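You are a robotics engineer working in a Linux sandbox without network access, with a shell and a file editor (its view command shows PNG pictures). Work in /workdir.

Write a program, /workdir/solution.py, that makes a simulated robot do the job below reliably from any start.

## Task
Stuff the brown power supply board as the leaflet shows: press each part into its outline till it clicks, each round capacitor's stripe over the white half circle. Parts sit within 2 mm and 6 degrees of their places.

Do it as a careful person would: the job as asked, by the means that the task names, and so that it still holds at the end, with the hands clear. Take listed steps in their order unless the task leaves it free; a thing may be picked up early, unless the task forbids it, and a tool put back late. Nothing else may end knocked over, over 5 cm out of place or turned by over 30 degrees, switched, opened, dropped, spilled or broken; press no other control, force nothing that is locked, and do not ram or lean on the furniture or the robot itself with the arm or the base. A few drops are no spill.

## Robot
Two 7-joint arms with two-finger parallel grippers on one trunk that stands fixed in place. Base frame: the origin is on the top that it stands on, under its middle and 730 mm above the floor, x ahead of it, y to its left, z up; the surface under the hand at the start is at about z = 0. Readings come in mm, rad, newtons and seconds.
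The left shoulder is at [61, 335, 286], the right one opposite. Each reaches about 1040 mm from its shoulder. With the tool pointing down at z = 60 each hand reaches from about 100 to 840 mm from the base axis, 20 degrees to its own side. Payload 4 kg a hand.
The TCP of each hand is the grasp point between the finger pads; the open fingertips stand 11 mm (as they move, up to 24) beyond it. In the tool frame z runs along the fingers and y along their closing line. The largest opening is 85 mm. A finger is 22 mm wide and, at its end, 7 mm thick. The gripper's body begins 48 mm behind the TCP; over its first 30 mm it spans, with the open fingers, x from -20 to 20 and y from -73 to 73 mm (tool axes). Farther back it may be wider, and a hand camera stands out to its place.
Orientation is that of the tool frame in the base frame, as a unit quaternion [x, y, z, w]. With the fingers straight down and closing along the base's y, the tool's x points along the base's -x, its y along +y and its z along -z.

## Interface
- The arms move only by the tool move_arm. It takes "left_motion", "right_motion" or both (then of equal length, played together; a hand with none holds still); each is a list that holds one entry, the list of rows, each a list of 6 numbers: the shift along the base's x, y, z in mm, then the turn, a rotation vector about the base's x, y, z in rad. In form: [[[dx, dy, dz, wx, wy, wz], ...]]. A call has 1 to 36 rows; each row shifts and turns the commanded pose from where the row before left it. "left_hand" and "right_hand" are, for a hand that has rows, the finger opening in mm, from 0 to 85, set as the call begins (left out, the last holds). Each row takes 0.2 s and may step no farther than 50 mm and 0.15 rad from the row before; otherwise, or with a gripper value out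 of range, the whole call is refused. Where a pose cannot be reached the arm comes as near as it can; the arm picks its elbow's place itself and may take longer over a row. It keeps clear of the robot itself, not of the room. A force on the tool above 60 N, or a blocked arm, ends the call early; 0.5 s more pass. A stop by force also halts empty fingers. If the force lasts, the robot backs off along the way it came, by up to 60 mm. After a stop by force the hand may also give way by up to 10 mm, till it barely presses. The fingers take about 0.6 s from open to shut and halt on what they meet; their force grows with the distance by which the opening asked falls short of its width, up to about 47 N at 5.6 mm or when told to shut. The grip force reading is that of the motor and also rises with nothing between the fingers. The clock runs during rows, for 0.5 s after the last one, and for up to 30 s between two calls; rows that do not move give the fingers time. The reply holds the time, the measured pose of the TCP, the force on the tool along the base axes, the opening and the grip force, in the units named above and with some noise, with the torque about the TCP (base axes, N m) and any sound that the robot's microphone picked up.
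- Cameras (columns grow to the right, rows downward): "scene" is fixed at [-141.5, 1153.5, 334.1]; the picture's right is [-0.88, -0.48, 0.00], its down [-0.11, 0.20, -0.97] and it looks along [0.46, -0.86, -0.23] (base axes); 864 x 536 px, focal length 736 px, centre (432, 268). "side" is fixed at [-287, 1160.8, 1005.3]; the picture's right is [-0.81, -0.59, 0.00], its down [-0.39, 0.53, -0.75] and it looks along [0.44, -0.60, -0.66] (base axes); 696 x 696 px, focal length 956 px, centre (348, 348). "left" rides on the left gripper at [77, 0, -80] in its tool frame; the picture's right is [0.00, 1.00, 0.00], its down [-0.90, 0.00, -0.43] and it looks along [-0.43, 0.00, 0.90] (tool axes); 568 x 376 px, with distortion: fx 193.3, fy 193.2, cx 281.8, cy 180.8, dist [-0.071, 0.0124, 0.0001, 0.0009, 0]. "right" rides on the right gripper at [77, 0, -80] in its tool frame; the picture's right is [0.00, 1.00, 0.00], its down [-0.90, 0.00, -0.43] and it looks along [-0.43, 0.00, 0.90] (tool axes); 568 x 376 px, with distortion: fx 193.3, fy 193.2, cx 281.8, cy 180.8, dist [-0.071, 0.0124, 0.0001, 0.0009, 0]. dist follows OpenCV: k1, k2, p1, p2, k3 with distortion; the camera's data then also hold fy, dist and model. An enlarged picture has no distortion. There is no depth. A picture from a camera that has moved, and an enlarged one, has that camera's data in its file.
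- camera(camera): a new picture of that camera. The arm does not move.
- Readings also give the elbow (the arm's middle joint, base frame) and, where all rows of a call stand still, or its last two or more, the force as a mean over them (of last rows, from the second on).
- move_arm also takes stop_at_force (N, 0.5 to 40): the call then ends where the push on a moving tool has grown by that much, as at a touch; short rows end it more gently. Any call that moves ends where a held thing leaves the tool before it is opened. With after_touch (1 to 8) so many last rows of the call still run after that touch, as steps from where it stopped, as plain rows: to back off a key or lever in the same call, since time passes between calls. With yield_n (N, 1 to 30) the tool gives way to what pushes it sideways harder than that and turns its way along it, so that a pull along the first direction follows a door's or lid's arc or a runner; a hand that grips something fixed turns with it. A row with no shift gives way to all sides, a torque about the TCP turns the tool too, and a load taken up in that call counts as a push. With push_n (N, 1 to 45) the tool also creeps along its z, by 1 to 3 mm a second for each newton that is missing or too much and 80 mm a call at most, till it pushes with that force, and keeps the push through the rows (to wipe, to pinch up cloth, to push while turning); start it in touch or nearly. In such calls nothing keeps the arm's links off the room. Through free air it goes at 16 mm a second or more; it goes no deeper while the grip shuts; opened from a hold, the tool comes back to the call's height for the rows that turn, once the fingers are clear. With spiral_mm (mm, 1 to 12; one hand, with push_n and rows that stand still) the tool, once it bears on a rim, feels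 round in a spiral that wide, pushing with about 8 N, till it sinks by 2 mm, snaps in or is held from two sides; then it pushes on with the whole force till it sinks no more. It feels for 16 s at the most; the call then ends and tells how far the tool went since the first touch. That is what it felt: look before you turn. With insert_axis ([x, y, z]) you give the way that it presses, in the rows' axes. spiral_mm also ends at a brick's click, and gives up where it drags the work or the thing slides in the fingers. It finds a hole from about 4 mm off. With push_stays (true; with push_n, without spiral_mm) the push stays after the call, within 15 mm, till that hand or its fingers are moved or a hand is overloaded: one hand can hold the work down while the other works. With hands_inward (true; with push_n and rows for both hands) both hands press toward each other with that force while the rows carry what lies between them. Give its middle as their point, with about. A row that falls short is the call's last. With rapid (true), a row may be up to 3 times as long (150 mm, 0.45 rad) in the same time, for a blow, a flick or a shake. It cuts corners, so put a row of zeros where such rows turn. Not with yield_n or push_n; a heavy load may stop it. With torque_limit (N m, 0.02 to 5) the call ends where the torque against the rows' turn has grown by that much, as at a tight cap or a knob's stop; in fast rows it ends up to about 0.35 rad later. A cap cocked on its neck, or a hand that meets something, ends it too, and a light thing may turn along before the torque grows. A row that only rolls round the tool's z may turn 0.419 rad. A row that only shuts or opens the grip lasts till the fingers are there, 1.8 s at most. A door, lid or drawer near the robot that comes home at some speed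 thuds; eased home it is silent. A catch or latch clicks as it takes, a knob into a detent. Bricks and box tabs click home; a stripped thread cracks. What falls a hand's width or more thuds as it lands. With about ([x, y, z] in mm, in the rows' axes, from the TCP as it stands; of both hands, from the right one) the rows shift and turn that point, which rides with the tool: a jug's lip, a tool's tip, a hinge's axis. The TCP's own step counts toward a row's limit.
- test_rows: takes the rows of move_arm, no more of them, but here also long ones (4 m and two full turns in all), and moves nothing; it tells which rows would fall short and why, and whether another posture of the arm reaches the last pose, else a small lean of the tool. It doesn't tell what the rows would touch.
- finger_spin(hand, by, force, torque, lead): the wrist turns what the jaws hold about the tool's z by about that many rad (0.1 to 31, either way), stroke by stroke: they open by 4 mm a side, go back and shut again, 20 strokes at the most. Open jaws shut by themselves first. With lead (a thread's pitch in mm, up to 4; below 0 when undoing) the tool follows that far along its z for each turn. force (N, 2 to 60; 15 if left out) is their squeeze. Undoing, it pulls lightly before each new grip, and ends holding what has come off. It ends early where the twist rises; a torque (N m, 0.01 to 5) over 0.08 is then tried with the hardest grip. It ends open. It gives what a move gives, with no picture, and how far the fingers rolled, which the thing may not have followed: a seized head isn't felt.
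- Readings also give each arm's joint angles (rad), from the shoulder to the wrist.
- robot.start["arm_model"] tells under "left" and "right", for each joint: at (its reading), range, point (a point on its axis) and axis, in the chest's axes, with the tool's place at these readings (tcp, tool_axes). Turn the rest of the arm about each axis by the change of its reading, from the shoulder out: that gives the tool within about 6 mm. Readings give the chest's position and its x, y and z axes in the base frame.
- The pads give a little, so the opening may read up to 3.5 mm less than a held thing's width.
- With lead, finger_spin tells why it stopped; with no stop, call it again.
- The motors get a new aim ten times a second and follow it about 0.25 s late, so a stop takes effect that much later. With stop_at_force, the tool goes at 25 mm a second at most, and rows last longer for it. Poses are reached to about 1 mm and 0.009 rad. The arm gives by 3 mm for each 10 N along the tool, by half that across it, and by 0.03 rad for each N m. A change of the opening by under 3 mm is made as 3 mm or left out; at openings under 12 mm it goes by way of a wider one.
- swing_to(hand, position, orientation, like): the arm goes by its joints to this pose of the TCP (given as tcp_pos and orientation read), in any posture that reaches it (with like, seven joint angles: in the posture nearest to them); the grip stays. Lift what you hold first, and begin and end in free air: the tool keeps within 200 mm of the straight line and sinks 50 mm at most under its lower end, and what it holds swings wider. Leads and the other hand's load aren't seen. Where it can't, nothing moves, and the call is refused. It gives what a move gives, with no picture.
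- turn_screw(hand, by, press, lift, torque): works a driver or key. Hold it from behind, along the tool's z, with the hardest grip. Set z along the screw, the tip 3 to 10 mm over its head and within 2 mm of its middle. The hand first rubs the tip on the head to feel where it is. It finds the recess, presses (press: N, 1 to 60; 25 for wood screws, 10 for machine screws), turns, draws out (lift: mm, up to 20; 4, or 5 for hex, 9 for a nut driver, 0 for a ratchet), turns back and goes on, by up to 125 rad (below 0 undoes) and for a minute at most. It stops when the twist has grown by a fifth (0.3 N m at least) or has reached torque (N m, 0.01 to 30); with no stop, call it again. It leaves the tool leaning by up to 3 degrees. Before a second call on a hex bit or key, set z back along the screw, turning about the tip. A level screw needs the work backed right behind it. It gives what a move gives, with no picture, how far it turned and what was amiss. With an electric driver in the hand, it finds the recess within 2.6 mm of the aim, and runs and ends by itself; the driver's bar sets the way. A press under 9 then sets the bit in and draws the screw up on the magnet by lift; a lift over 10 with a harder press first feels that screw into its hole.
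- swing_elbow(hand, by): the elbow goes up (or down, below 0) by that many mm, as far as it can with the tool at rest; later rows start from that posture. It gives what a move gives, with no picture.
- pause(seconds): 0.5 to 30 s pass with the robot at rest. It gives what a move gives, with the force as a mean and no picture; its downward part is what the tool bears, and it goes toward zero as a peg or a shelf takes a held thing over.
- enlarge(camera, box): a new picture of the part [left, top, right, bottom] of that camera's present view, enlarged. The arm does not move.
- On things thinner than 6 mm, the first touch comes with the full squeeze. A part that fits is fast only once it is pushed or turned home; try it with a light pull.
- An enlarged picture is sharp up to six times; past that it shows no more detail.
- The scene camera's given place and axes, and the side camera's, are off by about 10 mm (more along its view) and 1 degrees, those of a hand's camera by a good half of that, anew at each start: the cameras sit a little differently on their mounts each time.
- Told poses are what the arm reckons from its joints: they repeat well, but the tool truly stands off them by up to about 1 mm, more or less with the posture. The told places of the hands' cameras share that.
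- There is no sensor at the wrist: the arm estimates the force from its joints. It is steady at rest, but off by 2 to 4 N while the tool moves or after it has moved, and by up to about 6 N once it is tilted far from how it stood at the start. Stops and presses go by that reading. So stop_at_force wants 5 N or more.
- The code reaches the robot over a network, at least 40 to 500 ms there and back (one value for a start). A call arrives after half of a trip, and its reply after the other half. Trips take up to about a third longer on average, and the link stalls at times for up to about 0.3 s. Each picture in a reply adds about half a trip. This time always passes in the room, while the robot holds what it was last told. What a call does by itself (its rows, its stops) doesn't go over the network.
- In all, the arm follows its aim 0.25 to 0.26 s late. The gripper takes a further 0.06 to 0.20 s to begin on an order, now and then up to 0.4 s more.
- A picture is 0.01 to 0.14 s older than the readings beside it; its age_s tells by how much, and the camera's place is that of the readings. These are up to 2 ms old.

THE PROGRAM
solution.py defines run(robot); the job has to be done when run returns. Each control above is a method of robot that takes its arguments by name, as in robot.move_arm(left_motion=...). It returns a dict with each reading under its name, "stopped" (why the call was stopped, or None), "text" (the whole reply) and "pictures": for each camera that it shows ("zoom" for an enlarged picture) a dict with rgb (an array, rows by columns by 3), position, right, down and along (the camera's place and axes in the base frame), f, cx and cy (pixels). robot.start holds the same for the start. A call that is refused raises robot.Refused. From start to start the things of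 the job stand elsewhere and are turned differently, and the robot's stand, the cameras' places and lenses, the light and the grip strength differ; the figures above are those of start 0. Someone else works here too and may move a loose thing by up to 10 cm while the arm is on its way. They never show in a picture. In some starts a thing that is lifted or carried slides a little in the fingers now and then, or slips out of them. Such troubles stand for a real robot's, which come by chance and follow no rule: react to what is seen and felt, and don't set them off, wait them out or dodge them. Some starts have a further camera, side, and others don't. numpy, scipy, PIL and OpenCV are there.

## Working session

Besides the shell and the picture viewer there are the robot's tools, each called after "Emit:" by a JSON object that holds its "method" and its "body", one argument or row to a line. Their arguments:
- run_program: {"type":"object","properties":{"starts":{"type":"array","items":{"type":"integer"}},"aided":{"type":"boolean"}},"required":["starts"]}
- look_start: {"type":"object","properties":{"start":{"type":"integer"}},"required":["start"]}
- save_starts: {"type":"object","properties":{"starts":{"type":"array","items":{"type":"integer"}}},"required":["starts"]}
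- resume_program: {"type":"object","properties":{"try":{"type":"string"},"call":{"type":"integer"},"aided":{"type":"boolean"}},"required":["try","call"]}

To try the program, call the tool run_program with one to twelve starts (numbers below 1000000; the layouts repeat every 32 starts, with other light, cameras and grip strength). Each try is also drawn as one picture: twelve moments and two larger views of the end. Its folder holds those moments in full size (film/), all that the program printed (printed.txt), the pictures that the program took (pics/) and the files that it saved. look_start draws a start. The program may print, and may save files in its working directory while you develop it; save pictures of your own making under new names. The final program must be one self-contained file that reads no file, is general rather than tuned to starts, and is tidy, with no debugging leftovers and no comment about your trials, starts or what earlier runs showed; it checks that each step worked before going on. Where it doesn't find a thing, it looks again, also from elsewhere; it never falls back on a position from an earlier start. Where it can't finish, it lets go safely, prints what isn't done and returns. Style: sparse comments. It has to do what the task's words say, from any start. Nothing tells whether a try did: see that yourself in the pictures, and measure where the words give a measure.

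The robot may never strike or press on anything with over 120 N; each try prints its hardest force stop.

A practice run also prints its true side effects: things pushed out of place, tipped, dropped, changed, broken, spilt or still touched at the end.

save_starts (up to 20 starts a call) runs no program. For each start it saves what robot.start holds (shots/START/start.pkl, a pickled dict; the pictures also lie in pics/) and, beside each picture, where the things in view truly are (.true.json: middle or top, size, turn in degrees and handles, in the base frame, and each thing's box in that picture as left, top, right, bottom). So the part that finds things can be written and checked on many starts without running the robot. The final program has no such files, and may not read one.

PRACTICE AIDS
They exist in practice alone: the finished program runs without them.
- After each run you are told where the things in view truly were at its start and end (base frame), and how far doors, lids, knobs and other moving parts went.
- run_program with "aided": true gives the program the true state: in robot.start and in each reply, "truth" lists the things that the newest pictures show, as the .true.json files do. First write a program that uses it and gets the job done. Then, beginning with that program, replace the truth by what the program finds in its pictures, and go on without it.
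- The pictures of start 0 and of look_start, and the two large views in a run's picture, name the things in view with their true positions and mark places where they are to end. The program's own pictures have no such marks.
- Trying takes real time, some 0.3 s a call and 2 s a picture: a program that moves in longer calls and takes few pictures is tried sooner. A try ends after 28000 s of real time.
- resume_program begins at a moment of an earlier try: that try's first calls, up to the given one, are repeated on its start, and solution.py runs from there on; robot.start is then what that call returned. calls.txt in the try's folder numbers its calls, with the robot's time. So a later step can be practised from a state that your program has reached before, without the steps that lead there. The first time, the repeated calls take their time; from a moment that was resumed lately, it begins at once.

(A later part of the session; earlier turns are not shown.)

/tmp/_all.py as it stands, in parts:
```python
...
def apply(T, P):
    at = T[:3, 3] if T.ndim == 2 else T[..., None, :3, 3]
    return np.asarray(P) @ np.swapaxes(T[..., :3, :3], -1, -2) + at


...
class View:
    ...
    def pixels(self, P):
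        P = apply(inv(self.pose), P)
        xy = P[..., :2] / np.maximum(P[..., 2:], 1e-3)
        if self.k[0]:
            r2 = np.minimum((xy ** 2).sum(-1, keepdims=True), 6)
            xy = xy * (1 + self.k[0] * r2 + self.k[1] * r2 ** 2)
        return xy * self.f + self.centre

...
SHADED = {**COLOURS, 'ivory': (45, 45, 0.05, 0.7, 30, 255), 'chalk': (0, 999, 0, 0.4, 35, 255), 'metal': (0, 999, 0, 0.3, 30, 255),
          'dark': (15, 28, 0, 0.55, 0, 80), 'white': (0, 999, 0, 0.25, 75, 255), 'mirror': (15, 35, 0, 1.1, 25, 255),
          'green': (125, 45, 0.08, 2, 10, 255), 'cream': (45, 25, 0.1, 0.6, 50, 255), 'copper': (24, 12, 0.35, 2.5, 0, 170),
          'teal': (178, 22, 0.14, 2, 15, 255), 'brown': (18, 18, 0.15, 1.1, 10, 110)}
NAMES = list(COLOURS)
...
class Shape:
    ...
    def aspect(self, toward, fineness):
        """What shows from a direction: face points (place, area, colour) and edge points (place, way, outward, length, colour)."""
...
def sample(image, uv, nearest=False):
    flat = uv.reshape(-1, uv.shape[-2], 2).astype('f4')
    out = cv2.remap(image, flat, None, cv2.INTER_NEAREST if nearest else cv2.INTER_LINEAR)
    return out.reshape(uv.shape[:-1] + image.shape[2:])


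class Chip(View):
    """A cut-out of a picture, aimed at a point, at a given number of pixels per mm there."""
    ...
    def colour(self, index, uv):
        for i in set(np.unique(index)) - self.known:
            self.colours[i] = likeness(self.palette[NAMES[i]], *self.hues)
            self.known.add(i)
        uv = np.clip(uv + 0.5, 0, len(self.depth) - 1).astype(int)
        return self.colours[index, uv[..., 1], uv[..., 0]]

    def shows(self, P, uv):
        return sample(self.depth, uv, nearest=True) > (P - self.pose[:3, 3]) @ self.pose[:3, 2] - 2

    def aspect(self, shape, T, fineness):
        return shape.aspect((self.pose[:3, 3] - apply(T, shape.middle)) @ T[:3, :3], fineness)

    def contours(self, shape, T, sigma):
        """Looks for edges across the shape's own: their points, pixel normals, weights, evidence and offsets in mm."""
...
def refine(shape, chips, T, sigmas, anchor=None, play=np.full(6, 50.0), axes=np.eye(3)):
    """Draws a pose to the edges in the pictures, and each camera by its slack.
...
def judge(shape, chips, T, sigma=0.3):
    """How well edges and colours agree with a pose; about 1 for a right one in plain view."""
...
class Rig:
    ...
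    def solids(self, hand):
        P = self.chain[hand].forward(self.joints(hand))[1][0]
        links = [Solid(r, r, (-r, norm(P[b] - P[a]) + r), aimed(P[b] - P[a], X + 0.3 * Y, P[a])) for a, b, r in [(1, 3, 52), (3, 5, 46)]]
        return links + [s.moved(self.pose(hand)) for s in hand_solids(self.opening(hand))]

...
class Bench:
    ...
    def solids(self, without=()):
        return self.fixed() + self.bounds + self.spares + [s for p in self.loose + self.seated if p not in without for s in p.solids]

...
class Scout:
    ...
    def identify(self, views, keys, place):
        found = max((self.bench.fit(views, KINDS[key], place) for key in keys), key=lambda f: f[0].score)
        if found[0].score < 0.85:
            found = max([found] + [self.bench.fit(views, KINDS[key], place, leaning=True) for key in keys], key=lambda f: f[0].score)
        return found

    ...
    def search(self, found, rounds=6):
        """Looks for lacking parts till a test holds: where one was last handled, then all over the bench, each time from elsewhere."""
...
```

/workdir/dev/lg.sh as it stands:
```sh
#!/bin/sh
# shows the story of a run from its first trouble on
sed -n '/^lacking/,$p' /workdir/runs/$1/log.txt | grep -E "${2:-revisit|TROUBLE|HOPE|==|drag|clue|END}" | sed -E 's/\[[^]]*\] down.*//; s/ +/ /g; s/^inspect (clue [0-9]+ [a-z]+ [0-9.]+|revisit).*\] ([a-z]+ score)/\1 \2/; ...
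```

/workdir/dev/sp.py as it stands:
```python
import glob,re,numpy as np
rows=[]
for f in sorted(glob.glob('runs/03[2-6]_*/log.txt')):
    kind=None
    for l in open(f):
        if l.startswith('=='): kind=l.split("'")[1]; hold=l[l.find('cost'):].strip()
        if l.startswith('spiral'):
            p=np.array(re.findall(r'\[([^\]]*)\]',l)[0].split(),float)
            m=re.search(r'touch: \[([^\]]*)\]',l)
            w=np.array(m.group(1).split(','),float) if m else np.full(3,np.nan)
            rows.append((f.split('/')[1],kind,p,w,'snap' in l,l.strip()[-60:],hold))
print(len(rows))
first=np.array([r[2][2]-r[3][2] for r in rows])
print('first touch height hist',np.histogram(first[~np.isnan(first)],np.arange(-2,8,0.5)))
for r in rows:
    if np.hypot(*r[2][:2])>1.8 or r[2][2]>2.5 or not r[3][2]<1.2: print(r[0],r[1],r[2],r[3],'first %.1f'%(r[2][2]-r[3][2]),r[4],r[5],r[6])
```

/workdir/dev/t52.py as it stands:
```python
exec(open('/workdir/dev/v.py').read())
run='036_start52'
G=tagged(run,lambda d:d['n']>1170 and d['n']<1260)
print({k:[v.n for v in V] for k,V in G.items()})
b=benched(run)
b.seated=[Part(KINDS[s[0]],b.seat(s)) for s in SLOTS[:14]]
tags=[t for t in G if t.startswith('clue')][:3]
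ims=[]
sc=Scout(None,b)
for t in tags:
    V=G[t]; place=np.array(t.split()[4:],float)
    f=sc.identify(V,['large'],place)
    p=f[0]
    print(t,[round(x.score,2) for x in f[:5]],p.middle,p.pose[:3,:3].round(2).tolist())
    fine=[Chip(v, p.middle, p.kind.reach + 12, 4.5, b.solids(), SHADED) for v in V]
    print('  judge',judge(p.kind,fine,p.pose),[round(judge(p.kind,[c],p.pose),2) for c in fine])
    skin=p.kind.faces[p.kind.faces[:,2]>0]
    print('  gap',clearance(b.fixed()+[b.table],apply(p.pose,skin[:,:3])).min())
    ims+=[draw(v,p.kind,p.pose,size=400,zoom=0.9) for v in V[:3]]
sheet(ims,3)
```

```bash
cd /workdir && cat src/d_rig.py; for s in 53 48 49 50 68 70 39; do echo "--- $s"; dev/lg.sh 036_start$s "TROUBLE|HOPE|drag|SNAG|pull|END| move "; done
```

```text
# The robot

MOUNT = aimed([-0.4305, 0, 0.9026], [-0.9026, 0, -0.4305], [77, 0, -80])
HAND_BALLS = np.array([(0, 0, 6, 24), (0, 22, -28, 28), (0, -22, -28, 28), (0, 42, -70, 33), (0, -42, -70, 33),
                       (0, 0, -115, 44), (81, 0, -98, 28), (-45, 0, -100, 27), (58, 24, -154, 32),
                       (58, -24, -154, 32)], float)
ARM_RADII = np.r_[np.full(7, 56), np.full(6, 48), np.full(4, 45)]
FRAME_SOLIDS = [Solid(46, 46, (0, 80), radius=46), Solid((-135, 68), 30, (76, 103)),
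                Solid(17, 17, (0, 900), shift(-12, 0, 90) @ turn(Y, -14)),
                Solid(49, 49, (0, 230), shift(60, 330), 49), Solid(49, 49, (0, 230), shift(60, -330), 49)]
KEEP_OFF = FRAME_SOLIDS + [FRAME_SOLIDS[2].moved(np.eye(4), 26)]
SWIVELS = np.array([0, 0.35, -0.35, 0.75, -0.75])


def fingertip(opening):
    return np.sqrt(57.5 ** 2 - (37 - (85.4 - opening) / 2) ** 2) - 33


def finger_solids(opening):
    tip, h = fingertip(opening), opening / 2
    return [Solid(x, (side * (h + near), side * (h + far)), (tip - top, tip - end))
            for x, near, far, top, end in [(11, 0, 7, 38, 0), (8, 7, 13.5, 40, 6), (14, 0, 33, 55, 38)]
            for side in (1, -1)]


def hand_solids(opening):
    return finger_solids(opening) + [
        Solid(19, opening / 2 + 41 - 0.1 * opening, (-55, fingertip(opening) - 55)),
        Solid(20, 62 + 0.14 * opening, (-100, -55)), Solid(39, 39, (-260, -100), radius=39),
        Solid((62, 100), 17, (-116, -81)), Solid((36, 72), 10, (-126, -103)),
        Solid((-57, -33), 18, (-121, -81)), Solid((35, 81), 46, (-169, -139))]


class Rig:
    """Moves the arms clear of the room and of each other, and takes pictures."""

    def __init__(self, robot):
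        self.robot, self.state, self.heard = robot, robot.start, ''
        self.chain = {h: Chain(robot.start['arm_model'][h], robot.start['chest position']) for h in HANDS}
        self.mount = {h: MOUNT for h in HANDS}
        self.lens = {h: robot.start['pictures'][h] for h in HANDS}
        self.white = {h: np.ones(3) for h in HANDS}
        self.room, self.load, self.focus = [], {h: None for h in HANDS}, np.array([350, 200, 0])
        self.rest = {h: self.chain[h].sign * [side * 0.75, 0.1, 0, 2.0, 0, 1.04, 0] for h, side in zip(HANDS, (1, -0.3))}

    def pose(self, hand):
        return frame(Rot.from_quat(self.state[hand + '_orientation']).as_matrix(), self.state[hand + '_tcp_pos'])

    def joints(self, hand):
        return np.array(self.state[hand + '_joint angles'])

    def force(self, hand):
        return np.array(self.state[hand + '_contact_force'])

    def opening(self, hand):
        return self.state[hand + '_grip_width']

    def call(self, name, **arguments):
        self.state = getattr(self.robot, name)(**arguments)
        trace(name, arguments, self.state)
        self.heard += ''.join(line for line in self.state['text'].lower().splitlines() if 'heard' in line)
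        for hand in HANDS:
            if self.load[hand]:
                self.focus = self.pose(hand)[:3, 3]
            if self.opening(hand) < 4:
                self.load[hand] = None
        return self.state['stopped']

    def holding(self, hand):
        """The part in a hand, in the tool's frame."""
        if self.load[hand] is None:
            raise Trouble('a part slipped out')
        return self.load[hand]

    def rows(self, hand, rows, opening=None, **options):
        if opening is not None:
            options[hand + '_hand'] = float(np.clip(opening, 0, 85))
        return self.call('move_arm', **{hand + '_motion': [np.asarray(rows, float).tolist()]}, **options)

    def step(self, hand, by, pace=40, rest=1, **options):
        by = np.r_[by, np.zeros(6 - len(by))]
        count = int(min(36 - rest, max(1, np.ceil(norm(by[:3]) / pace), np.ceil(norm(by[3:]) / 0.12))))
        return self.rows(hand, [by / count] * count + [np.zeros(6)] * rest, **options)

    def line(self, hand, goal, pace=40, rest=1, **options):
        now = self.pose(hand)
        by = np.r_[goal[:3, 3] - now[:3, 3], rotvec(goal[:3, :3] @ now[:3, :3].T)]
        return self.step(hand, by, pace, rest, **options)

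    def fingers(self, hand, opening, rest=4):
        return self.rows(hand, np.zeros((rest, 6)), opening)

    def balls(self, hand, Q):
        T, P, _ = self.chain[hand].forward(Q)
        links = [P[:, a, None] + np.linspace(0, 1, n, endpoint=last)[:, None] * (P[:, b] - P[:, a])[:, None]
                 for a, b, n, last in [(1, 3, 7, False), (3, 5, 6, False), (5, 6, 4, True)]]
        load = self.load[hand]
        balls = np.vstack([HAND_BALLS, HAND_BALLS[0] if load is None else np.r_[load.middle, load.kind.reach]])
        return np.concatenate(links + [apply(T, balls[:, :3])], 1), np.r_[ARM_RADII, balls[:, 3]]

    def solids(self, hand):
        P = self.chain[hand].forward(self.joints(hand))[1][0]
        links = [Solid(r, r, (-r, norm(P[b] - P[a]) + r), aimed(P[b] - P[a], X + 0.3 * Y, P[a])) for a, b, r in [(1, 3, 52), (3, 5, 46)]]
        return links + [s.moved(self.pose(hand)) for s in hand_solids(self.opening(hand))]

    def gaps(self, hand, Q, other=None, at_work=False):
        """How far each posture keeps from the room, the robot and the other arm, by default in its rest."""
        P, r = self.balls(hand, Q)
        arm, bulk = np.s_[2:len(ARM_RADII) if at_work else None], np.r_[13:len(ARM_RADII), len(ARM_RADII) + 3:len(r) - 1]
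        gap = np.minimum((clearance(self.room + KEEP_OFF, P[:, arm], 120) - r[arm]).min(1),
                         (clearance(FRAME_SOLIDS, P[:, bulk], 120) - r[bulk]).min(1))
        gap = np.minimum(gap, (norm(P[:, :5, None] - P[:, None, 13:], axis=3) - r[:5, None] - r[13:]).min((1, 2)))
        beside, radii = self.balls(OTHER[hand], self.rest[OTHER[hand]] if other is None else other)
        return np.minimum(gap, (norm(P[:, :, None] - beside[0], axis=3) - r[:, None] - radii).min((1, 2)) - 10)

    def postures(self, hand, goals, margin=12, other=None, travel=1.0):
        """The best posture for each goal, and its cost, which is infinite where there is none."""
        chain, goals = self.chain[hand], np.reshape(goals, (-1, 4, 4))
        Q = chain.guesses(goals, SWIVELS)
        cost = 2.5 * np.abs(SWIVELS).repeat(2) + np.tile([0, 2.5], len(SWIVELS))
        cost = cost + travel * np.abs(Q - self.joints(hand)).max(2)
        edge = np.minimum(Q - chain.low, chain.high - Q)
        cost = cost + 6 * np.maximum(0.35 - edge, 0).sum(2) + 4 * np.maximum(0.3 - np.abs(Q[..., 5]), 0)
        i, j = np.nonzero(edge.min(2) > 0.03)
        fine = np.zeros(cost.shape, bool)
        if len(i):
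            Q[i, j], ok = chain.solve(goals[i], Q[i, j], rounds=7)
            fine[i, j] = ok & (self.gaps(hand, Q[i, j], other) > margin)
        cost[~fine] = np.inf
        return Q[np.arange(len(Q)), cost.argmin(1)], cost.min(1)

    def follow(self, hand, q, goal):
        """The postures on a straight line of the tool from a posture to a goal, or None if it can't follow it."""
        chain = self.chain[hand]
        begin = chain.forward(q)[0][0]
        far, angle = apart(begin, goal)
        path = [q]
        for T in between(begin, goal, np.linspace(0, 1, int(max(far / 30, angle / 10)) + 2)[1:]):
            q, ok = chain.solve(T, path[-1], margin=0.04, rounds=8)
            if not ok[0]:
                return None
            path.append(q[0])

    def route(self, hand, goal, margin=22):
        chain, start, other = self.chain[hand], self.joints(hand), self.joints(OTHER[hand])
        ends = np.array([start, goal])
        slack = np.minimum(self.gaps(hand, ends, other) - 4, margin)

        def free(a, b):
            Q = np.linspace(a, b, int(np.abs(a - b).max() / 0.05) + 3)
            away = np.abs(Q[:, None] - ends).max(2)
            return (self.gaps(hand, Q, other) > np.minimum((slack + 40 * away).min(1), margin)).all()

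        if free(start, goal):
            return [goal]
        seeds = np.repeat([start, goal, ends.mean(0)], 4, 0)
        raised = chain.forward(seeds)[0]
        raised[:, :3, 3] += np.tile([(0, 0, 50), (0, 0, 130), (-60, 0, 220), (60, 0, 220)], (3, 1))
        nodes = np.vstack([ends, chain.solve(raised, seeds)[0]])
        for spread in (0, 0.3, 0.6):
            more = nodes[RANDOM.integers(len(nodes), size=int(spread * 80))]
            more = np.clip(more + RANDOM.normal(0, spread, more.shape), chain.low + 0.1, chain.high - 0.1)
            nodes = np.vstack([nodes, more])
            nodes = nodes[(np.arange(len(nodes)) < 2) | (self.gaps(hand, nodes, other) > slack.min())]
            length, checked = norm(nodes[:, None] - nodes, axis=2) + 0.5, set()
            for _ in range(120):
                total, before = dijkstra(length, indices=0, return_predecessors=True)
                if np.isinf(total[1]):
                    break
                way = [1]
                while way[0]:
                    way.insert(0, before[way[0]])
                for edge in zip(way, way[1:]):
                    if edge not in checked and not free(*nodes[list(edge)]):
                        length[edge] = 0
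                        break
                    checked.add(edge)
                else:
                    return list(nodes[way[1:]])
        return None

    def swing(self, hand, goal, depth=0):
        chain, start = self.chain[hand], self.joints(hand)
        path = chain.forward(np.linspace(start, goal, 15))[0]
        P = path[:, :3, 3]
        wide = P[[0, -1], 2].min() - P[:, 2].min() > 25 or norm(P - np.linspace(P[0], P[-1], 15), axis=1).max() > 130
        if not wide or depth > 2:
            try:
                return self.call('swing_to', hand=hand, position=P[-1].tolist(), like=goal.tolist(),
                                 orientation=Rot.from_matrix(path[-1, :3, :3]).as_quat().tolist())
            except self.robot.Refused as refusal:
                debug('refused', hand, start, goal, refusal)
                if depth > 1:
                    return next(filter(None, (self.line(hand, T, rest=0) for T in path[2::4])), None)
        return self.swing(hand, (start + goal) / 2, depth + 1) or self.swing(hand, goal, depth + 1)

    def park(self, hand):
        """Sends an arm to its rest, and first the other one if that is in its way."""
        for h in [hand] if self.route(hand, self.rest[hand]) else [OTHER[hand], hand]:
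            self.travel(h, self.rest[h], shove=False)

    def travel(self, hand, q, shove=True):
        """Goes to a posture through free air. The other arm makes room if it is empty."""
        goal, other = self.chain[hand].forward(q)[0][0], OTHER[hand]
        if np.abs(q - self.joints(hand)).max() < 0.02:
            return
        shove, Q = shove and self.load[other] is None, np.linspace(self.joints(hand), q, 12)[2:]
        blocked = shove and (self.gaps(hand, Q, self.joints(other)) < np.minimum(self.gaps(hand, Q), 45) - 1).any()
        way = None if blocked else self.route(hand, q)
        if way is None and shove:
            self.park(other)
            way = self.route(hand, q)
        if way is None:
            debug('noway', hand, self.joints(hand).tolist(), q.round(3).tolist(), self.joints(other).tolist(), [self.load[h] is not None for h in HANDS])
            raise Trouble(f'the {hand} arm finds no free way')
        for posture in way:
            stopped = self.swing(hand, posture)
            if stopped:
                raise Trouble(f'the {hand} arm was stopped: {stopped}')
        far, angle = apart(self.pose(hand), goal)
        if far > 8 or angle > 3:
            raise Trouble(f'the {hand} arm fell short')

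    def reach(self, hand, goals, extra=0):
        """Goes to the cheapest of some poses, and tells which."""
        Q, cost = self.postures(hand, goals)
        cost = cost + extra
        best = np.argmin(cost)
        if np.isinf(cost[best]):
            raise Trouble(f'the {hand} arm does not reach there')
        self.travel(hand, Q[best])
        return best

    def viewpoints(self, hand, target, sights, distance, rolls=range(0, 360, 30)):
        """Tool poses from which the hand's camera looks at a point along given lines of sight."""
        sights = unit(np.reshape(sights, (-1, 3)))
        cameras = aimed(sights, X + 0.3 * Y, target - distance * sights)
        return (cameras[:, None] @ turn(Z, np.array(rolls)) @ turn(X, -14) @ inv(self.mount[hand])).reshape(-1, 4, 4)

    def picture(self, hand, box=None):
        reply = self.robot.camera(camera=hand) if box is None else self.robot.enlarge(camera=hand, box=box)
        data = reply['pictures'][hand if box is None else 'zoom']
        axes = Rot.from_matrix(np.stack([data['right'], data['down'], data['along']], 1)).as_matrix()
        tool = frame(axes @ MOUNT[:3, :3].T, self.pose(hand)[:3, 3])
        view = View(data['rgb'], data['f'], (data['cx'], data['cy']), tool @ self.mount[hand], data.get('dist'))
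        view.hand, view.tool, view.white = hand, tool, self.white[hand]
        view.solids = self.solids(hand) + self.solids(OTHER[hand]) + FRAME_SOLIDS
        record(view, reply)
        return view

    def close_ups(self, hand, P, zoom=6):
        """Enlarged pictures that together cover some points."""
        lens = self.lens[hand]
        wide = View(lens['rgb'], lens['f'], (lens['cx'], lens['cy']), self.pose(hand) @ self.mount[hand], lens.get('dist'))
        size = np.array(wide.rgb.shape[1::-1])
        pixels, half = np.clip(wide.pixels(P), 0, size), size / zoom / 2
        spans = []
        for low, high, h, limit in zip(pixels.min(0), pixels.max(0), half, size):
            count = int(np.ceil((high - low - 0.15 * h) / (1.85 * h)))
            middles = np.linspace(low + h, high - h, count) if count > 1 else [(low + high) / 2]
            spans.append(np.clip(middles, h, limit - h))
        return [self.picture(hand, [int(round(v)) for v in (*(m - half), *(m + half))]) for m in grid(*spans)]

    def glance(self, hand, place, reach):
        far = norm(place - apply(self.pose(hand), self.mount[hand][:3, 3]))
        return self.close_ups(hand, place[None], zoom=min(6, 0.85 * far / (reach + 10)))[0]
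--- 53
== ('short', -108, 58) 1069 short [67.01 58.86 5.04] right move cost 5.6 w 14.0 gap 4.5 
drag red [187.98 400.32 6.48] right [-29.54 -5.21 -0. ]
drag red [188.1 401.44 6.89] right [-37.59 -13.68 -0. ]
== ('red', -18, -52) 1442 red [186.42 401.55 6.95] left move cost 25.3 w 25.6 gap 4.5 
== ('green', 103, -18) 1995 green [402.85 402.19 8.24] left move cost 6.3 w 26.2 gap 4.5 
== ('sink', 86, 58) 2967 sink [121.49 424.6 7.52] left move cost 6.6 w 40.0 gap 4.5 
END 19 cpu 330.148629921 time 3144.5
--- 48
== ('relay', -104, 6) 799 relay [442.29 448.48 8.18] left move cost 4.4 w 18.8 gap 4.5 
== ('long', 97, -60) 987 long [204.2 311.16 5.02] right move cost 4.2 w 30.0 gap 4.5 
== ('short', -108, 58) 1162 short [ 207.73 -154.64 5.06] left move cost 4.2 w 14.0 gap 4.5 
TROUBLE 1707 a grip missed
== ('yellow', -66, 6) 1746 yellow [279.42 152.85 6.29] right move cost 6.3 w 20.0 gap 4.5 
END 19 cpu 196.689366829 time 3259.9
--- 49
== ('long', 97, -60) 804 long [582. 372.19 5.05] left move cost 5.6 w 30.0 gap 4.5 
== ('yellow', -72, 58) 1258 yellow [ 331.37 -318.68 6.16] right move cost 4.4 w 26.0 gap 4.5 
== ('yellow', -66, 6) 1412 yellow [209.65 342.36 6.62] right move cost 6.0 w 26.0 gap 4.5 
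== ('choke', -26, 6) 2143 choke [146.84 323.95 9.01] right move cost 4.8 w 25.0 gap 4.5 
== ('large', 23, 3) 2362 large [ 148.72 -291.12 19.09] left move cost 4.2 w 29.0 gap 4.5 
== ('sink', 86, 58) 2832 sink [419.12 531.08 7.57] left move cost 5.2 w 40.0 gap 2.5 
END 19 cpu 248.372118669 time 3008.2
--- 50
== ('relay', -104, 6) 863 relay [362.33 453.26 8.11] left move cost 5.1 w 18.8 gap 4.5 
== ('short', -108, 58) 1162 short [423.38 290.14 5.15] left move cost 8.6 w 12.1 gap 2.5 
TROUBLE 1290 the taking hand did not get hold
SNAG [ 0.1 -0.1 0.2] [0. 0. 1.]
 pull 20 [-0.4 -0.2 1.7] [ -1.1 1.6 -17.9]
 pull 20 [0.1 0.4 7.9] [ 1.6 2.5 -0.6]
TROUBLE 2744 a held part is not made out
TROUBLE 2755 the right arm was SLIP
== ('teal', 20, -52) 2932 teal [364.77 155.51 9.4 ] right move cost 5.1 w 21.0 gap 4.5 
TROUBLE 3274 the left arm was SLIP
TROUBLE 3493 a held part is not made out
TROUBLE 3503 the left arm was SLIP
== ('sink', 86, 58) 3660 sink [504.87 129.26 21.25] left move cost 6.4 w 36.0 gap 4.5 
TROUBLE 3906 the left arm was SLIP
END 19 cpu 389.575684278 time 4100.2
--- 68
== ('relay', -104, 6) 749 relay [372.17 576.39 7.94] left move cost 6.8 w 19.9 gap 4.5 
== ('long', 97, -60) 915 long [147.67 242.73 5.1 ] right move cost 4.7 w 30.0 gap 4.5 
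TROUBLE 1181 a grip missed
== ('green', 103, -18) 1809 green [458.24 555.88 8.09] left move cost 4.2 w 16.1 gap 4.5 
== ('black', 55, -56) 2087 black [332.44 111.37 6.35] left move cost 7.7 w 20.3 gap 4.5 
== ('choke', -26, 6) 2357 choke [315.47 401.69 15.61] right move cost 4.7 w 25.0 gap 4.5 
SNAG [-0.1 -0.3 3.5] [0. 0. 1.]
END 19 cpu 282.838623029 time 3068.8
--- 70
== ('relay', -104, 6) 665 relay [451.46 519.27 7.99] left move cost 4.4 w 18.8 gap 4.5 
SNAG [-0.1 0. 0.1] [0. 0. 1.]
 pull 20 [-0.4 0. 1. ] [ 3.6 2.3 -13.1]
 pull 20 [-0.4 0. 1.8] [ 3.6 2.3 -13. ]
 pull 20 [-0.2 0.1 8.9] [-0.6 1.7 0.6]
== ('green', 103, -18) 1585 green [153.95 368.28 8. ] right move cost 5.5 w 16.1 gap 4.5 
== ('black', 55, -56) 1880 black [142.82 36.16 6.3 ] right move cost 4.2 w 12.6 gap 4.5 
TROUBLE 2328 a grip missed
== ('large', 23, 3) 2330 large [ 151.72 -238.48 19.44] left move cost 4.2 w 35.4 gap 4.5 
END 19 cpu 236.907967965 time 2929.5
--- 39
== ('relay', -104, 6) 541 relay [450.33 547.57 9.55] left move cost 4.0 w 15.8 gap 4.5 
== ('short', -108, 58) 796 short [84.22 -2.02 5.24] right move cost 5.0 w 14.0 gap 4.5 
== ('red', -102, -52) 929 red [491.14 507.17 5.89] left move cost 4.2 w 22.8 gap 4.5 
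TROUBLE 947 a part slipped out
== ('red', -102, -52) 966 red [410.09 749.53 5.84] left move cost 4.2 w 22.8 gap 4.5 
TROUBLE 1090 the left arm was SLIP
== ('red', -102, -52) 1118 red [294.4 428.81 36.24] left move cost 4.4 w 22.8 gap 4.5 
== ('yellow', -66, 6) 1458 yellow [ 95.63 588.96 6.5 ] left move cost 4.3 w 26.0 gap 4.5 
== ('choke', -26, 6) 2209 choke [186.19 476.86 9. ] left move cost 4.4 w 25.0 gap 4.5 
TROUBLE 2421 the left arm was SLIP
TROUBLE 2623 the left arm was SLIP
END 19 cpu 234.794347758 time 3050.9
```

```bash
cd /workdir && cat >> dev/sp.py <<'E'
print()
for lo in np.arange(-1,3.5,0.25):
    sel=[r for r,f in zip(rows,first) if lo<=f<lo+0.25]
    print('%.2f'%lo,len(sel),'sank>1.8:',[(r[1],float(r[3][2]),r[4]) for r in sel if r[3][2]<-1.8][:6],'| n',sum(r[3][2]<-1.8 for r in sel))
E
python3 dev/sp.py | sed -n '/^$/,$p' | cut -c1-250; grep -E "push|spiral|seated" runs/036_start49/log.txt | cut -c1-150 | head -50
```

```text
-1.00 0 sank>1.8: [] | n 0
-0.75 1 sank>1.8: [] | n 0
-0.50 1 sank>1.8: [] | n 0
-0.25 4 sank>1.8: [] | n 0
0.00 13 sank>1.8: [] | n 0
0.25 30 sank>1.8: [] | n 0
0.50 49 sank>1.8: [] | n 0
0.75 77 sank>1.8: [] | n 0
1.00 66 sank>1.8: [] | n 0
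1.25 62 sank>1.8: [] | n 0
1.50 20 sank>1.8: [] | n 0
1.75 10 sank>1.8: [] | n 0
2.00 6 sank>1.8: [('yellow', -2.4, False)] | n 1
2.25 9 sank>1.8: [('long', -2.6, False), ('choke', -2.3, False), ('short', -3.9, True), ('yellow', -2.7, False), ('teal', -2.4, False), ('red', -3.2, False)] | n 7
2.50 10 sank>1.8: [('long', -2.0, False), ('yellow', -1.9, False), ('green', -3.9, True), ('red', -3.3, False), ('sink', -1.9, False), ('yellow', -2.2, False)] | n 9
2.75 17 sank>1.8: [('green', -2.5, False), ('red', -2.9, False), ('red', -2.9, False), ('yellow', -2.5, False), ('yellow', -2.7, False), ('long', -3.0, False)] | n 15
3.00 32 sank>1.8: [('yellow', -2.5, False), ('yellow', -3.2, False), ('green', -2.5, False), ('red', -2.5, False), ('red', -2.6, False), ('yellow', -2.7, False)] | n 28
3.25 43 sank>1.8: [('red', -2.5, False), ('red', -3.2, False), ('black', -2.5, False), ('brown', -2.5, False), ('yellow', -2.5, False), ('red', -2.9, False)] | n 42
spiral [0.52 1.28 0.16] [ 1.6  1.8 -1.5] [' first touch: [0.7, -0.8, 0.1]'] t hand): it sank and bears again, or is held from two sid 
 push [0.  0.2 0. ] [-0.4 -1.   2.7] [ 0.   0.  -2.2] None 
 push [ 0.   0.3 -0.1] [-1.4 -2.7  6.6] [-0.08 -0.5  -5.5 ] None 
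 push [-0.1  0.1 -0.2] [-1.4 -2.2 12.2] [ -0.43  -1.71 -10.  ] None 
 push [-0.1  0.  -0.3] [-2.5 -3.  16.9] [ -0.85  -2.96 -14.42] None 
 push [-0.2  0.  -0.4] [-2.6 -4.  22.7] [ -1.6   -4.52 -19.01] None 
 push [-0.3 -0.2 -0.5] [-3.1 -4.6 27. ] [ -2.46  -6.42 -23.52] None 
 push [-0.6  0.2 -1.9] [-1.4 -2.5 32.6] [ -3.52  -8.61 -28.21] None heard: snap
seated True score 1.23 lead 1.23 [ 0.41 -0.3   0.02] 0.6 twist -0.4 #423
spiral [-0.94  0.42  0.57] [ 0.7 -0.6 -1.2] ['irst touch: [-0.2, -1.8, -3.1]'] t hand): it sank and bears again, or is held from two sid 
 push [ 0.1  0.2 -0.1] [-0.2 -1.   3.1] [ 0.   0.  -2.2] None 
 push [ 0.2  0.2 -0.3] [-1.5 -1.6  8.5] [-0.19 -0.5  -5.35] None 
 push [ 0.   0.  -1.1] [-0.3 -3.5 12.6] [-0.74 -1.27 -8.62] None heard: snap
seated True score 1.05 lead 1.05 [-0.05 -0.45  0.07] 0.7 twist -0.2 #506
spiral [ 0.7  -1.94  1.12] [0.1 0.1 1.8] ['irst touch: [-2.0, -0.7, -3.3]']  hand): it sank and bears again, or is held from two sid 
 push [ 0.   0.  -0.1] [-0.9  0.   4.6] [ 0.   0.  -2.2] None 
 push [-0.3  0.2 -1.1] [-2.3  1.   9.6] [-0.18  0.   -4.71] None heard: snap
seated True score 1.19 lead 1.19 [-1.58 -0.17  0.14] 0.4 twist -0.0 #553
spiral [-1.99  0.35 -0.8 ] [-0.9 -1.  -1.8] ['irst touch: [-0.9, -1.5, -3.2]'] t hand): it sank and bears again, or is held from two sid 
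 push [ 0.1  0.2 -0.1] [-0.4 -0.7  2.3] [ 0.   0.  -2.2] None 
 push [ 0.2  0.2 -0.2] [-1.1 -2.7  6.5] [-0.23 -0.44 -5.35] None 
 push [ 0.2  0.  -0.4] [-0.7 -2.  12.2] [-0.81 -1.52 -9.71] None 
 push [ 0.2 -0.4 -1.4] [-0.5 -2.1 15. ] [ -1.41  -2.61 -13.9 ] None heard: snap
seated True score 1.03 lead 1.03 [-0.08 -0.32 -0.08] 0.6 twist 0.1 #600
spiral [-0.55 -0.06  0.15] [ 1.  -1.  -0.4] ['irst touch: [-0.4, -0.3, -2.9]'] t hand): it sank and bears again, or is held from two sid 
 push [ 0.   0.  -0.2] [-0.4 -1.1  2.8] [ 0.   0.  -2.2] None 
 push [ 0.1  0.  -0.3] [-1.1 -3.1  7.6] [-0.08 -0.22 -5.2 ] None 
 push [-0.1 -0.6 -1.3] [-1.7 -4.5 13.1] [-0.43 -1.   -8.75] None heard: snap
seated True score 0.95 lead 0.95 [ 0.1   0.15 -0.03] 0.4 twist -0.1 #645
spiral [-0.08  1.25  0.82] [0.3 0.9 1.2] ['first touch: [-1.5, 0.1, -3.2]']  hand): it sank and bears again, or is held from two sid 
 push [ 0.   0.  -0.1] [-0.9  0.   4.3] [ 0.   0.  -2.2] None 
 push [ 0.   0.  -0.2] [-2.3  0.4 12. ] [-0.18  0.   -4.89] None 
 push [-0.1  0.  -0.2] [-1.8  0.9 16.5] [-0.72  0.08 -7.03] None 
 push [-0.1  0.  -0.3] [-2.7  1.2 21.5] [-1.29  0.29 -9.31] None 
 push [-0.2  0.1 -0.4] [-1.9  0.  25.8] [ -2.13   0.6  -11.62] None 
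 push [-0.4  0.3 -1.2] [-0.8  0.4 31. ] [ -2.93   0.71 -14.01] None heard: snap
seated True score 1.12 lead 1.12 [-0.99 -0.31  0.33] 2.2 twist -1.2 #732
spiral [-1.54  0.21  0.03] [ 0.7 -0.3  0.1] ['first touch: [0.8, -3.0, -3.2]'] t hand): it sank and bears again, or is held from two sid 
 push [ 0.1  0.3 -0.1] [-0.2 -0.9  2.4] [ 0.   0.  -2.2] None 
 push [ 0.1  0.3 -0.2] [-1.3 -1.7  6.2] [-0.19 -0.63 -5.35] None 
 push [-0.1  0.2 -0.4] [-0.8 -1.6 10.6] [-0.71 -1.8  -9.92] None 
 push [ 0.3  0.3 -1.5] [-0.5 -0.9 15.1] [ -1.18  -3.15 -14.86] None heard: snap
seated True score 1.24 lead 1.24 [-0.04  0.41  0.07] 2.1 twist 0.3 #809
spiral [-0.69 -0.04  1.18] [-1.6  1.2  0.1] [' first touch: [-0.3, 1.0, 0.2]'] t hand): it sank and bears again, or is held from two sid 
 push [ 0.1  0.1 -0.3] [-0.3 -0.9  2.8] [ 0.   0.  -2.2] None 
 push [ 0.1  0.3 -0.8] [-1.3 -2.5  7.8] [-0.21 -0.33 -5.05] None 
 push [ 0.  -0.9 -1.5] [-1.2 -3.6  9.9] [-0.69 -1.27 -8.05] None heard: snap
seated True score 1.25 lead 0.43 [-0.08 -0.18 -0.05] 0.2 twist -0.2 #856
spiral [-0.15 -1.63  1.33] [ 0.1  0.7 -0.1] ['first touch: [-1.8, 0.1, -3.3]']  hand): it sank and bears again, or is held from two sid 
 push [ 0.3 -0.3 -0.2] [-0.5  0.5  4. ] [ 0.   0.  -2.2] None 
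```

```bash
cd /workdir && export OMP_NUM_THREADS=1 OPENBLAS_NUM_THREADS=1 && cat >> dev/t52.py <<'E'
print('components')
for t in tags:
    V=G[t]; place=np.array(t.split()[4:],float)
    p=sc.identify(V,['large'],place)[0]; shape=p.kind
    for slack in (0.5,1.0,2.0):
        for v in V: v.slack=slack
        fine=[Chip(v, p.middle, p.kind.reach + 12, 4.5, b.solids(), SHADED) for v in V]
        T=refine(shape,fine,p.pose,(1,0.7,0.5,0.35,0.3))
        print(t,slack,'%.2f'%judge(shape,fine,T),[v.hand for v in V],[(c.pose-c.told)[:3,3].round(1).tolist() for c in fine])
    for v in V: v.slack=0.5
    for chip in fine:
        _, _, length, shown, evidence, _ = chip.contours(shape, T, 0.3)
        faces = chip.aspect(shape, T, 9)[0]; P = apply(T, faces[:, :3]); uv = chip.pixels(P)
        area = faces[:, 3] / faces[:, 3].sum() * chip.shows(P, uv); col=chip.colour(faces[:, 4].astype(int), uv)
        H=np.array([sample(h,uv[None])[0] for h in chip.hues])
        print('   edge %.2f len %.2f col %.2f area %.2f'%(length * shown @ evidence, length @ shown, area @ col, area.sum()),{NAMES[int(k)]:(round(float(area[faces[:,4]==k].sum()),2),round(float(col[faces[:,4]==k].mean()),2),np.median(H[:,faces[:,4]==k],1).round(2).tolist()) for k in set(faces[:,4])})
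E
python3 dev/t52.py | sed -n '/components/,$p' | cut -c1-330
```

```text
components
clue 1 any 1.35 343.0 281.4 41.3 0.5 0.50 ['right', 'left', 'left'] [[-0.1, 0.1, -0.0], [0.0, -0.1, 0.0], [0.1, -0.0, -0.0]]
clue 1 any 1.35 343.0 281.4 41.3 1.0 0.53 ['right', 'left', 'left'] [[-0.2, 0.4, -0.0], [-0.1, -0.2, 0.0], [0.3, -0.1, -0.0]]
clue 1 any 1.35 343.0 281.4 41.3 2.0 0.55 ['right', 'left', 'left'] [[-0.2, 0.7, 0.0], [-0.3, -0.4, 0.0], [0.5, -0.3, -0.1]]
   edge 0.38 len 1.00 col 0.80 area 1.00 {'dark': (0.26, 0.69, [38.7599983215332, 0.1599999964237213, 67.62000274658203]), 'yellow': (0.73, 0.85, [49.4900016784668, 0.8199999928474426, 106.98999786376953]), 'any': (0.02, 1.0, [32.040000915527344, 0.09000000357627869, 135.17999267578125])}
   edge 0.37 len 1.00 col 0.66 area 1.00 {'dark': (0.73, 0.56, [35.33000183105469, 0.5699999928474426, 13.039999961853027]), 'yellow': (0.26, 0.95, [51.81999969482422, 1.4800000190734863, 79.87999725341797]), 'any': (0.01, 1.0, [38.439998626708984, 0.10000000149011612, 82.73999786376953])}
   edge 0.38 len 1.00 col 0.51 area 1.00 {'dark': (0.69, 0.33, [36.099998474121094, 0.6399999856948853, 13.649999618530273]), 'yellow': (0.3, 0.94, [52.93000030517578, 1.5499999523162842, 92.11000061035156]), 'any': (0.01, 1.0, [41.54999923706055, 0.10999999940395355, 75.70999908447266])}
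clue 2 yellow 0.50 338.3 277.0 41.3 0.5 0.57 ['right', 'left', 'left'] [[-0.0, 0.1, 0.0], [-0.1, -0.1, 0.0], [0.1, -0.0, -0.0]]
clue 2 yellow 0.50 338.3 277.0 41.3 1.0 0.58 ['right', 'left', 'left'] [[-0.0, 0.4, -0.0], [-0.2, -0.2, 0.1], [0.3, -0.2, -0.0]]
clue 2 yellow 0.50 338.3 277.0 41.3 2.0 0.61 ['right', 'left', 'left'] [[-0.1, 1.0, -0.3], [-0.5, -0.5, 0.3], [0.6, -0.5, -0.0]]
   edge 0.28 len 1.00 col 0.81 area 1.00 {'dark': (0.26, 0.7, [47.349998474121094, 0.14000000059604645, 53.849998474121094]), 'yellow': (0.72, 0.85, [49.81999969482422, 0.800000011920929, 99.7300033569336]), 'any': (0.02, 1.0, [33.790000915527344, 0.12999999523162842, 90.87000274658203])}
   edge 0.36 len 1.00 col 0.84 area 1.00 {'dark': (0.73, 0.79, [35.0099983215332, 0.5, 13.369999885559082]), 'yellow': (0.26, 0.94, [51.25, 1.3300000429153442, 66.16999816894531]), 'any': (0.01, 1.0, [39.33000183105469, 0.11999999731779099, 51.400001525878906])}
   edge 0.39 len 1.00 col 0.69 area 1.00 {'dark': (0.69, 0.59, [33.970001220703125, 0.5600000023841858, 11.369999885559082]), 'yellow': (0.3, 0.92, [52.91999816894531, 1.5700000524520874, 77.06999969482422]), 'any': (0.01, 1.0, [43.0099983215332, 0.09000000357627869, 52.36000061035156])}
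clue 1 yellow 2.09 356.9 269.5 41.3 0.5 0.51 ['left', 'left', 'left'] [[0.2, 0.0, -0.0], [-0.2, -0.0, 0.1], [-0.0, -0.0, -0.0]]
clue 1 yellow 2.09 356.9 269.5 41.3 1.0 0.53 ['left', 'left', 'left'] [[0.3, 0.1, -0.1], [-0.3, 0.1, 0.2], [0.0, -0.2, -0.0]]
clue 1 yellow 2.09 356.9 269.5 41.3 2.0 0.54 ['left', 'left', 'left'] [[0.4, 0.2, -0.2], [-0.4, 0.5, 0.3], [0.1, -0.7, -0.1]]
   edge 0.33 len 1.00 col 0.82 area 1.00 {'dark': (0.26, 0.73, [39.47999954223633, 0.12999999523162842, 56.619998931884766]), 'yellow': (0.72, 0.86, [50.45000076293945, 0.8999999761581421, 100.05999755859375]), 'any': (0.02, 1.0, [33.119998931884766, 0.10999999940395355, 114.33000183105469])}
   edge 0.33 len 0.97 col 0.74 area 0.99 {'white': (0.06, 0.92, [41.470001220703125, 0.1899999976158142, 85.75]), 'dark': (0.51, 0.69, [35.470001220703125, 0.44999998807907104, 18.239999771118164]), 'yellow': (0.42, 0.82, [51.02000045776367, 1.2799999713897705, 72.69999694824219]), 'any': (0.0, 1.0, [27.6200008392334, 0.11999999
   edge 0.33 len 1.00 col 0.66 area 1.00 {'dark': (0.76, 0.59, [33.88999938964844, 0.5699999928474426, 11.619999885559082]), 'yellow': (0.24, 0.88, [53.34000015258789, 1.4500000476837158, 104.66000366210938]), 'any': (0.01, 1.0, [40.13999938964844, 0.10000000149011612, 49.7599983215332])}
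```

```bash
cd /workdir && cat > dev/weak.py <<'E'
import glob,re,numpy as np
for f in sorted(glob.glob('runs/03[0-6]_*/log.txt')):
    after=False
    for l in open(f):
        if l.startswith('lacking'): after=True
        m=re.search(r'\] (\w+) score (\S+) lead (\S+) (\d) \[([^\]]*)\] \[([^\]]*)\] (\d+)',l)
        if l.startswith('inspect') and m and 0.4<float(m[2])<0.66 and '036_start52' not in f:
            print(f.split('/')[1],'late' if after else 'early',l.split()[1],m[1],m[2],m[3],m[4],np.array(m[5].split(),float).round(),np.array(m[6].split(),float).round(1),m[7])
E
python3 dev/weak.py | cut -c1-140; grep -h "^hover" runs/03[2-6]_*/log.txt | awk '$3<0.62' | cut -c1-100
```

```text
034_start36 early clue black 0.56 0.04 3 [369. 338.  20.] [0.5 0.8 0. ] 527
034_start36 early clue black 0.43 0.00 3 [368. 179.  22.] [-0.6  0.8  0.1] 558
034_start36 early clue black 0.45 0.02 3 [344. 569.  16.] [-0.8 -0.6  0. ] 588
034_start39 late clue black 0.47 0.06 3 [ 473. -248.    7.] [ 0.2  1.  -0. ] 3402
034_start39 late clue black 0.41 0.04 3 [ 472. -190.   11.] [-0.7  0.7  0. ] 3443
034_start39 late clue black 0.44 0.20 3 [ 474. -249.    7.] [-0.1  1.  -0. ] 3488
034_start39 late clue black 0.44 0.04 3 [ 472. -191.   11.] [-0.8  0.6  0. ] 3689
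034_start39 late clue black 0.48 0.04 3 [ 473. -249.    6.] [0.3 1.  0. ] 3734
034_start39 late clue black 0.43 0.06 3 [ 472. -191.   11.] [-0.4  0.9 -0. ] 3911
034_start41 early clue black 0.42 0.08 3 [327. 181.  23.] [ 0.1  1.  -0.2] 509
034_start42 early clue short 0.42 0.02 3 [419. 127.  20.] [ 0.1 -0.6  0.8] 791
034_start42 early clue short 0.41 0.02 3 [521. -75.  21.] [0.9 0.  0.5] 834
034_start45 early clue black 0.41 0.02 3 [280. 127.   4.] [ 0.8  0.5 -0. ] 578
034_start46 early clue black 0.45 0.05 3 [213. 603.   8.] [0.8 0.6 0.1] 623
034_start46 early clue black 0.46 0.09 3 [312. 593.  27.] [0.5 0.9 0.1] 652
034_start46 early clue black 0.41 0.02 3 [281. 604.   8.] [ 0.5  0.9 -0.1] 680
035_start18 early clue black 0.58 0.11 3 [385. 454.   6.] [0.4 0.9 0. ] 646
035_start18 early clue black 0.56 0.03 3 [ 374. -147.    9.] [ 0.9 -0.2  0.3] 756
035_start18 early clue short 0.42 0.03 3 [509. 463.  26.] [ 0.9 -0.   0.5] 885
035_start18 early clue black 0.47 0.00 3 [237. 342.   6.] [ 0.  1. -0.] 1026
035_start18 late clue long 0.51 0.02 3 [386. 250.  33.] [0. 0. 1.] 2559
035_start18 late clue black 0.57 0.08 3 [402. 437.  23.] [-0.2  1.  -0. ] 2863
035_start18 late clue black 0.55 0.06 3 [ 374. -148.   10.] [ 1.  -0.2  0.2] 2900
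035_start18 late clue black 0.46 0.05 3 [ 374. -148.    8.] [-1.  -0.2 -0.1] 2935
035_start18 late clue short 0.45 0.01 3 [223. 341.  26.] [-0.  -0.4 -0.9] 3064
035_start20 early clue black 0.47 0.08 3 [ 318. -195.    9.] [ 0.5 -0.8 -0. ] 822
035_start21 early clue teal 0.43 0.00 3 [212. 388.  10.] [-0.8  0.  -0.6] 615
035_start21 early clue black 0.59 0.01 3 [344. 394.  29.] [ 0.3  0.9 -0. ] 651
035_start21 late revisit red 0.41 0.04 3 [280. 391.   7.] [ 0.1 -0.8  0.6] 1964
035_start65 early clue black 0.51 0.05 3 [532. 479.  11.] [ 0.1 -1.  -0. ] 705
036_start50 early clue black 0.44 0.02 3 [ 372. -148.    8.] [-0.9 -0.4 -0.1] 596
036_start50 early clue short 0.52 0.18 3 [422. 290.   5.] [ 0. -1. -0.] 790
036_start50 late clue large 0.63 0.10 3 [202. -43.  19.] [0.  1.  0.3] 2805
036_start50 late clue short 0.51 0.05 3 [506. 378.  13.] [ 0. -0. -1.] 3334
036_start50 late revisit sink 0.57 0.14 3 [381.  70.  20.] [-1.  0.  0.] 3735
036_start68 early clue black 0.47 0.06 3 [352. 386.  23.] [-1.  0. -0.] 608
036_start68 early clue black 0.49 0.13 3 [364. 562.   6.] [-0.1  1.   0. ] 639
hover score -0.19 [-1.6  -0.71  0.08] 0.2 #709
hover score 0.42 [ 0.58 -0.03 -0.08] 0.0 #394
hover score -0.73 [ 0.4  -0.64 -0.02] 0.3 #843
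hover score -0.75 [ 0.03 -0.01 -0.  ] 0.0 #802
hover score -0.83 [-0.16 -1.18  0.08] 1.5 #1484
hover score -0.16 [-0.95  0.18 -0.07] 0.5 #1294
hover score -0.07 [ 0.89  1.29 -0.09] 0.2 #1317
hover score 0.61 [-0.81  0.66  0.04] 0.1 #938
hover score 0.61 [ 0.72 -0.62  0.08] 0.7 #1570
```

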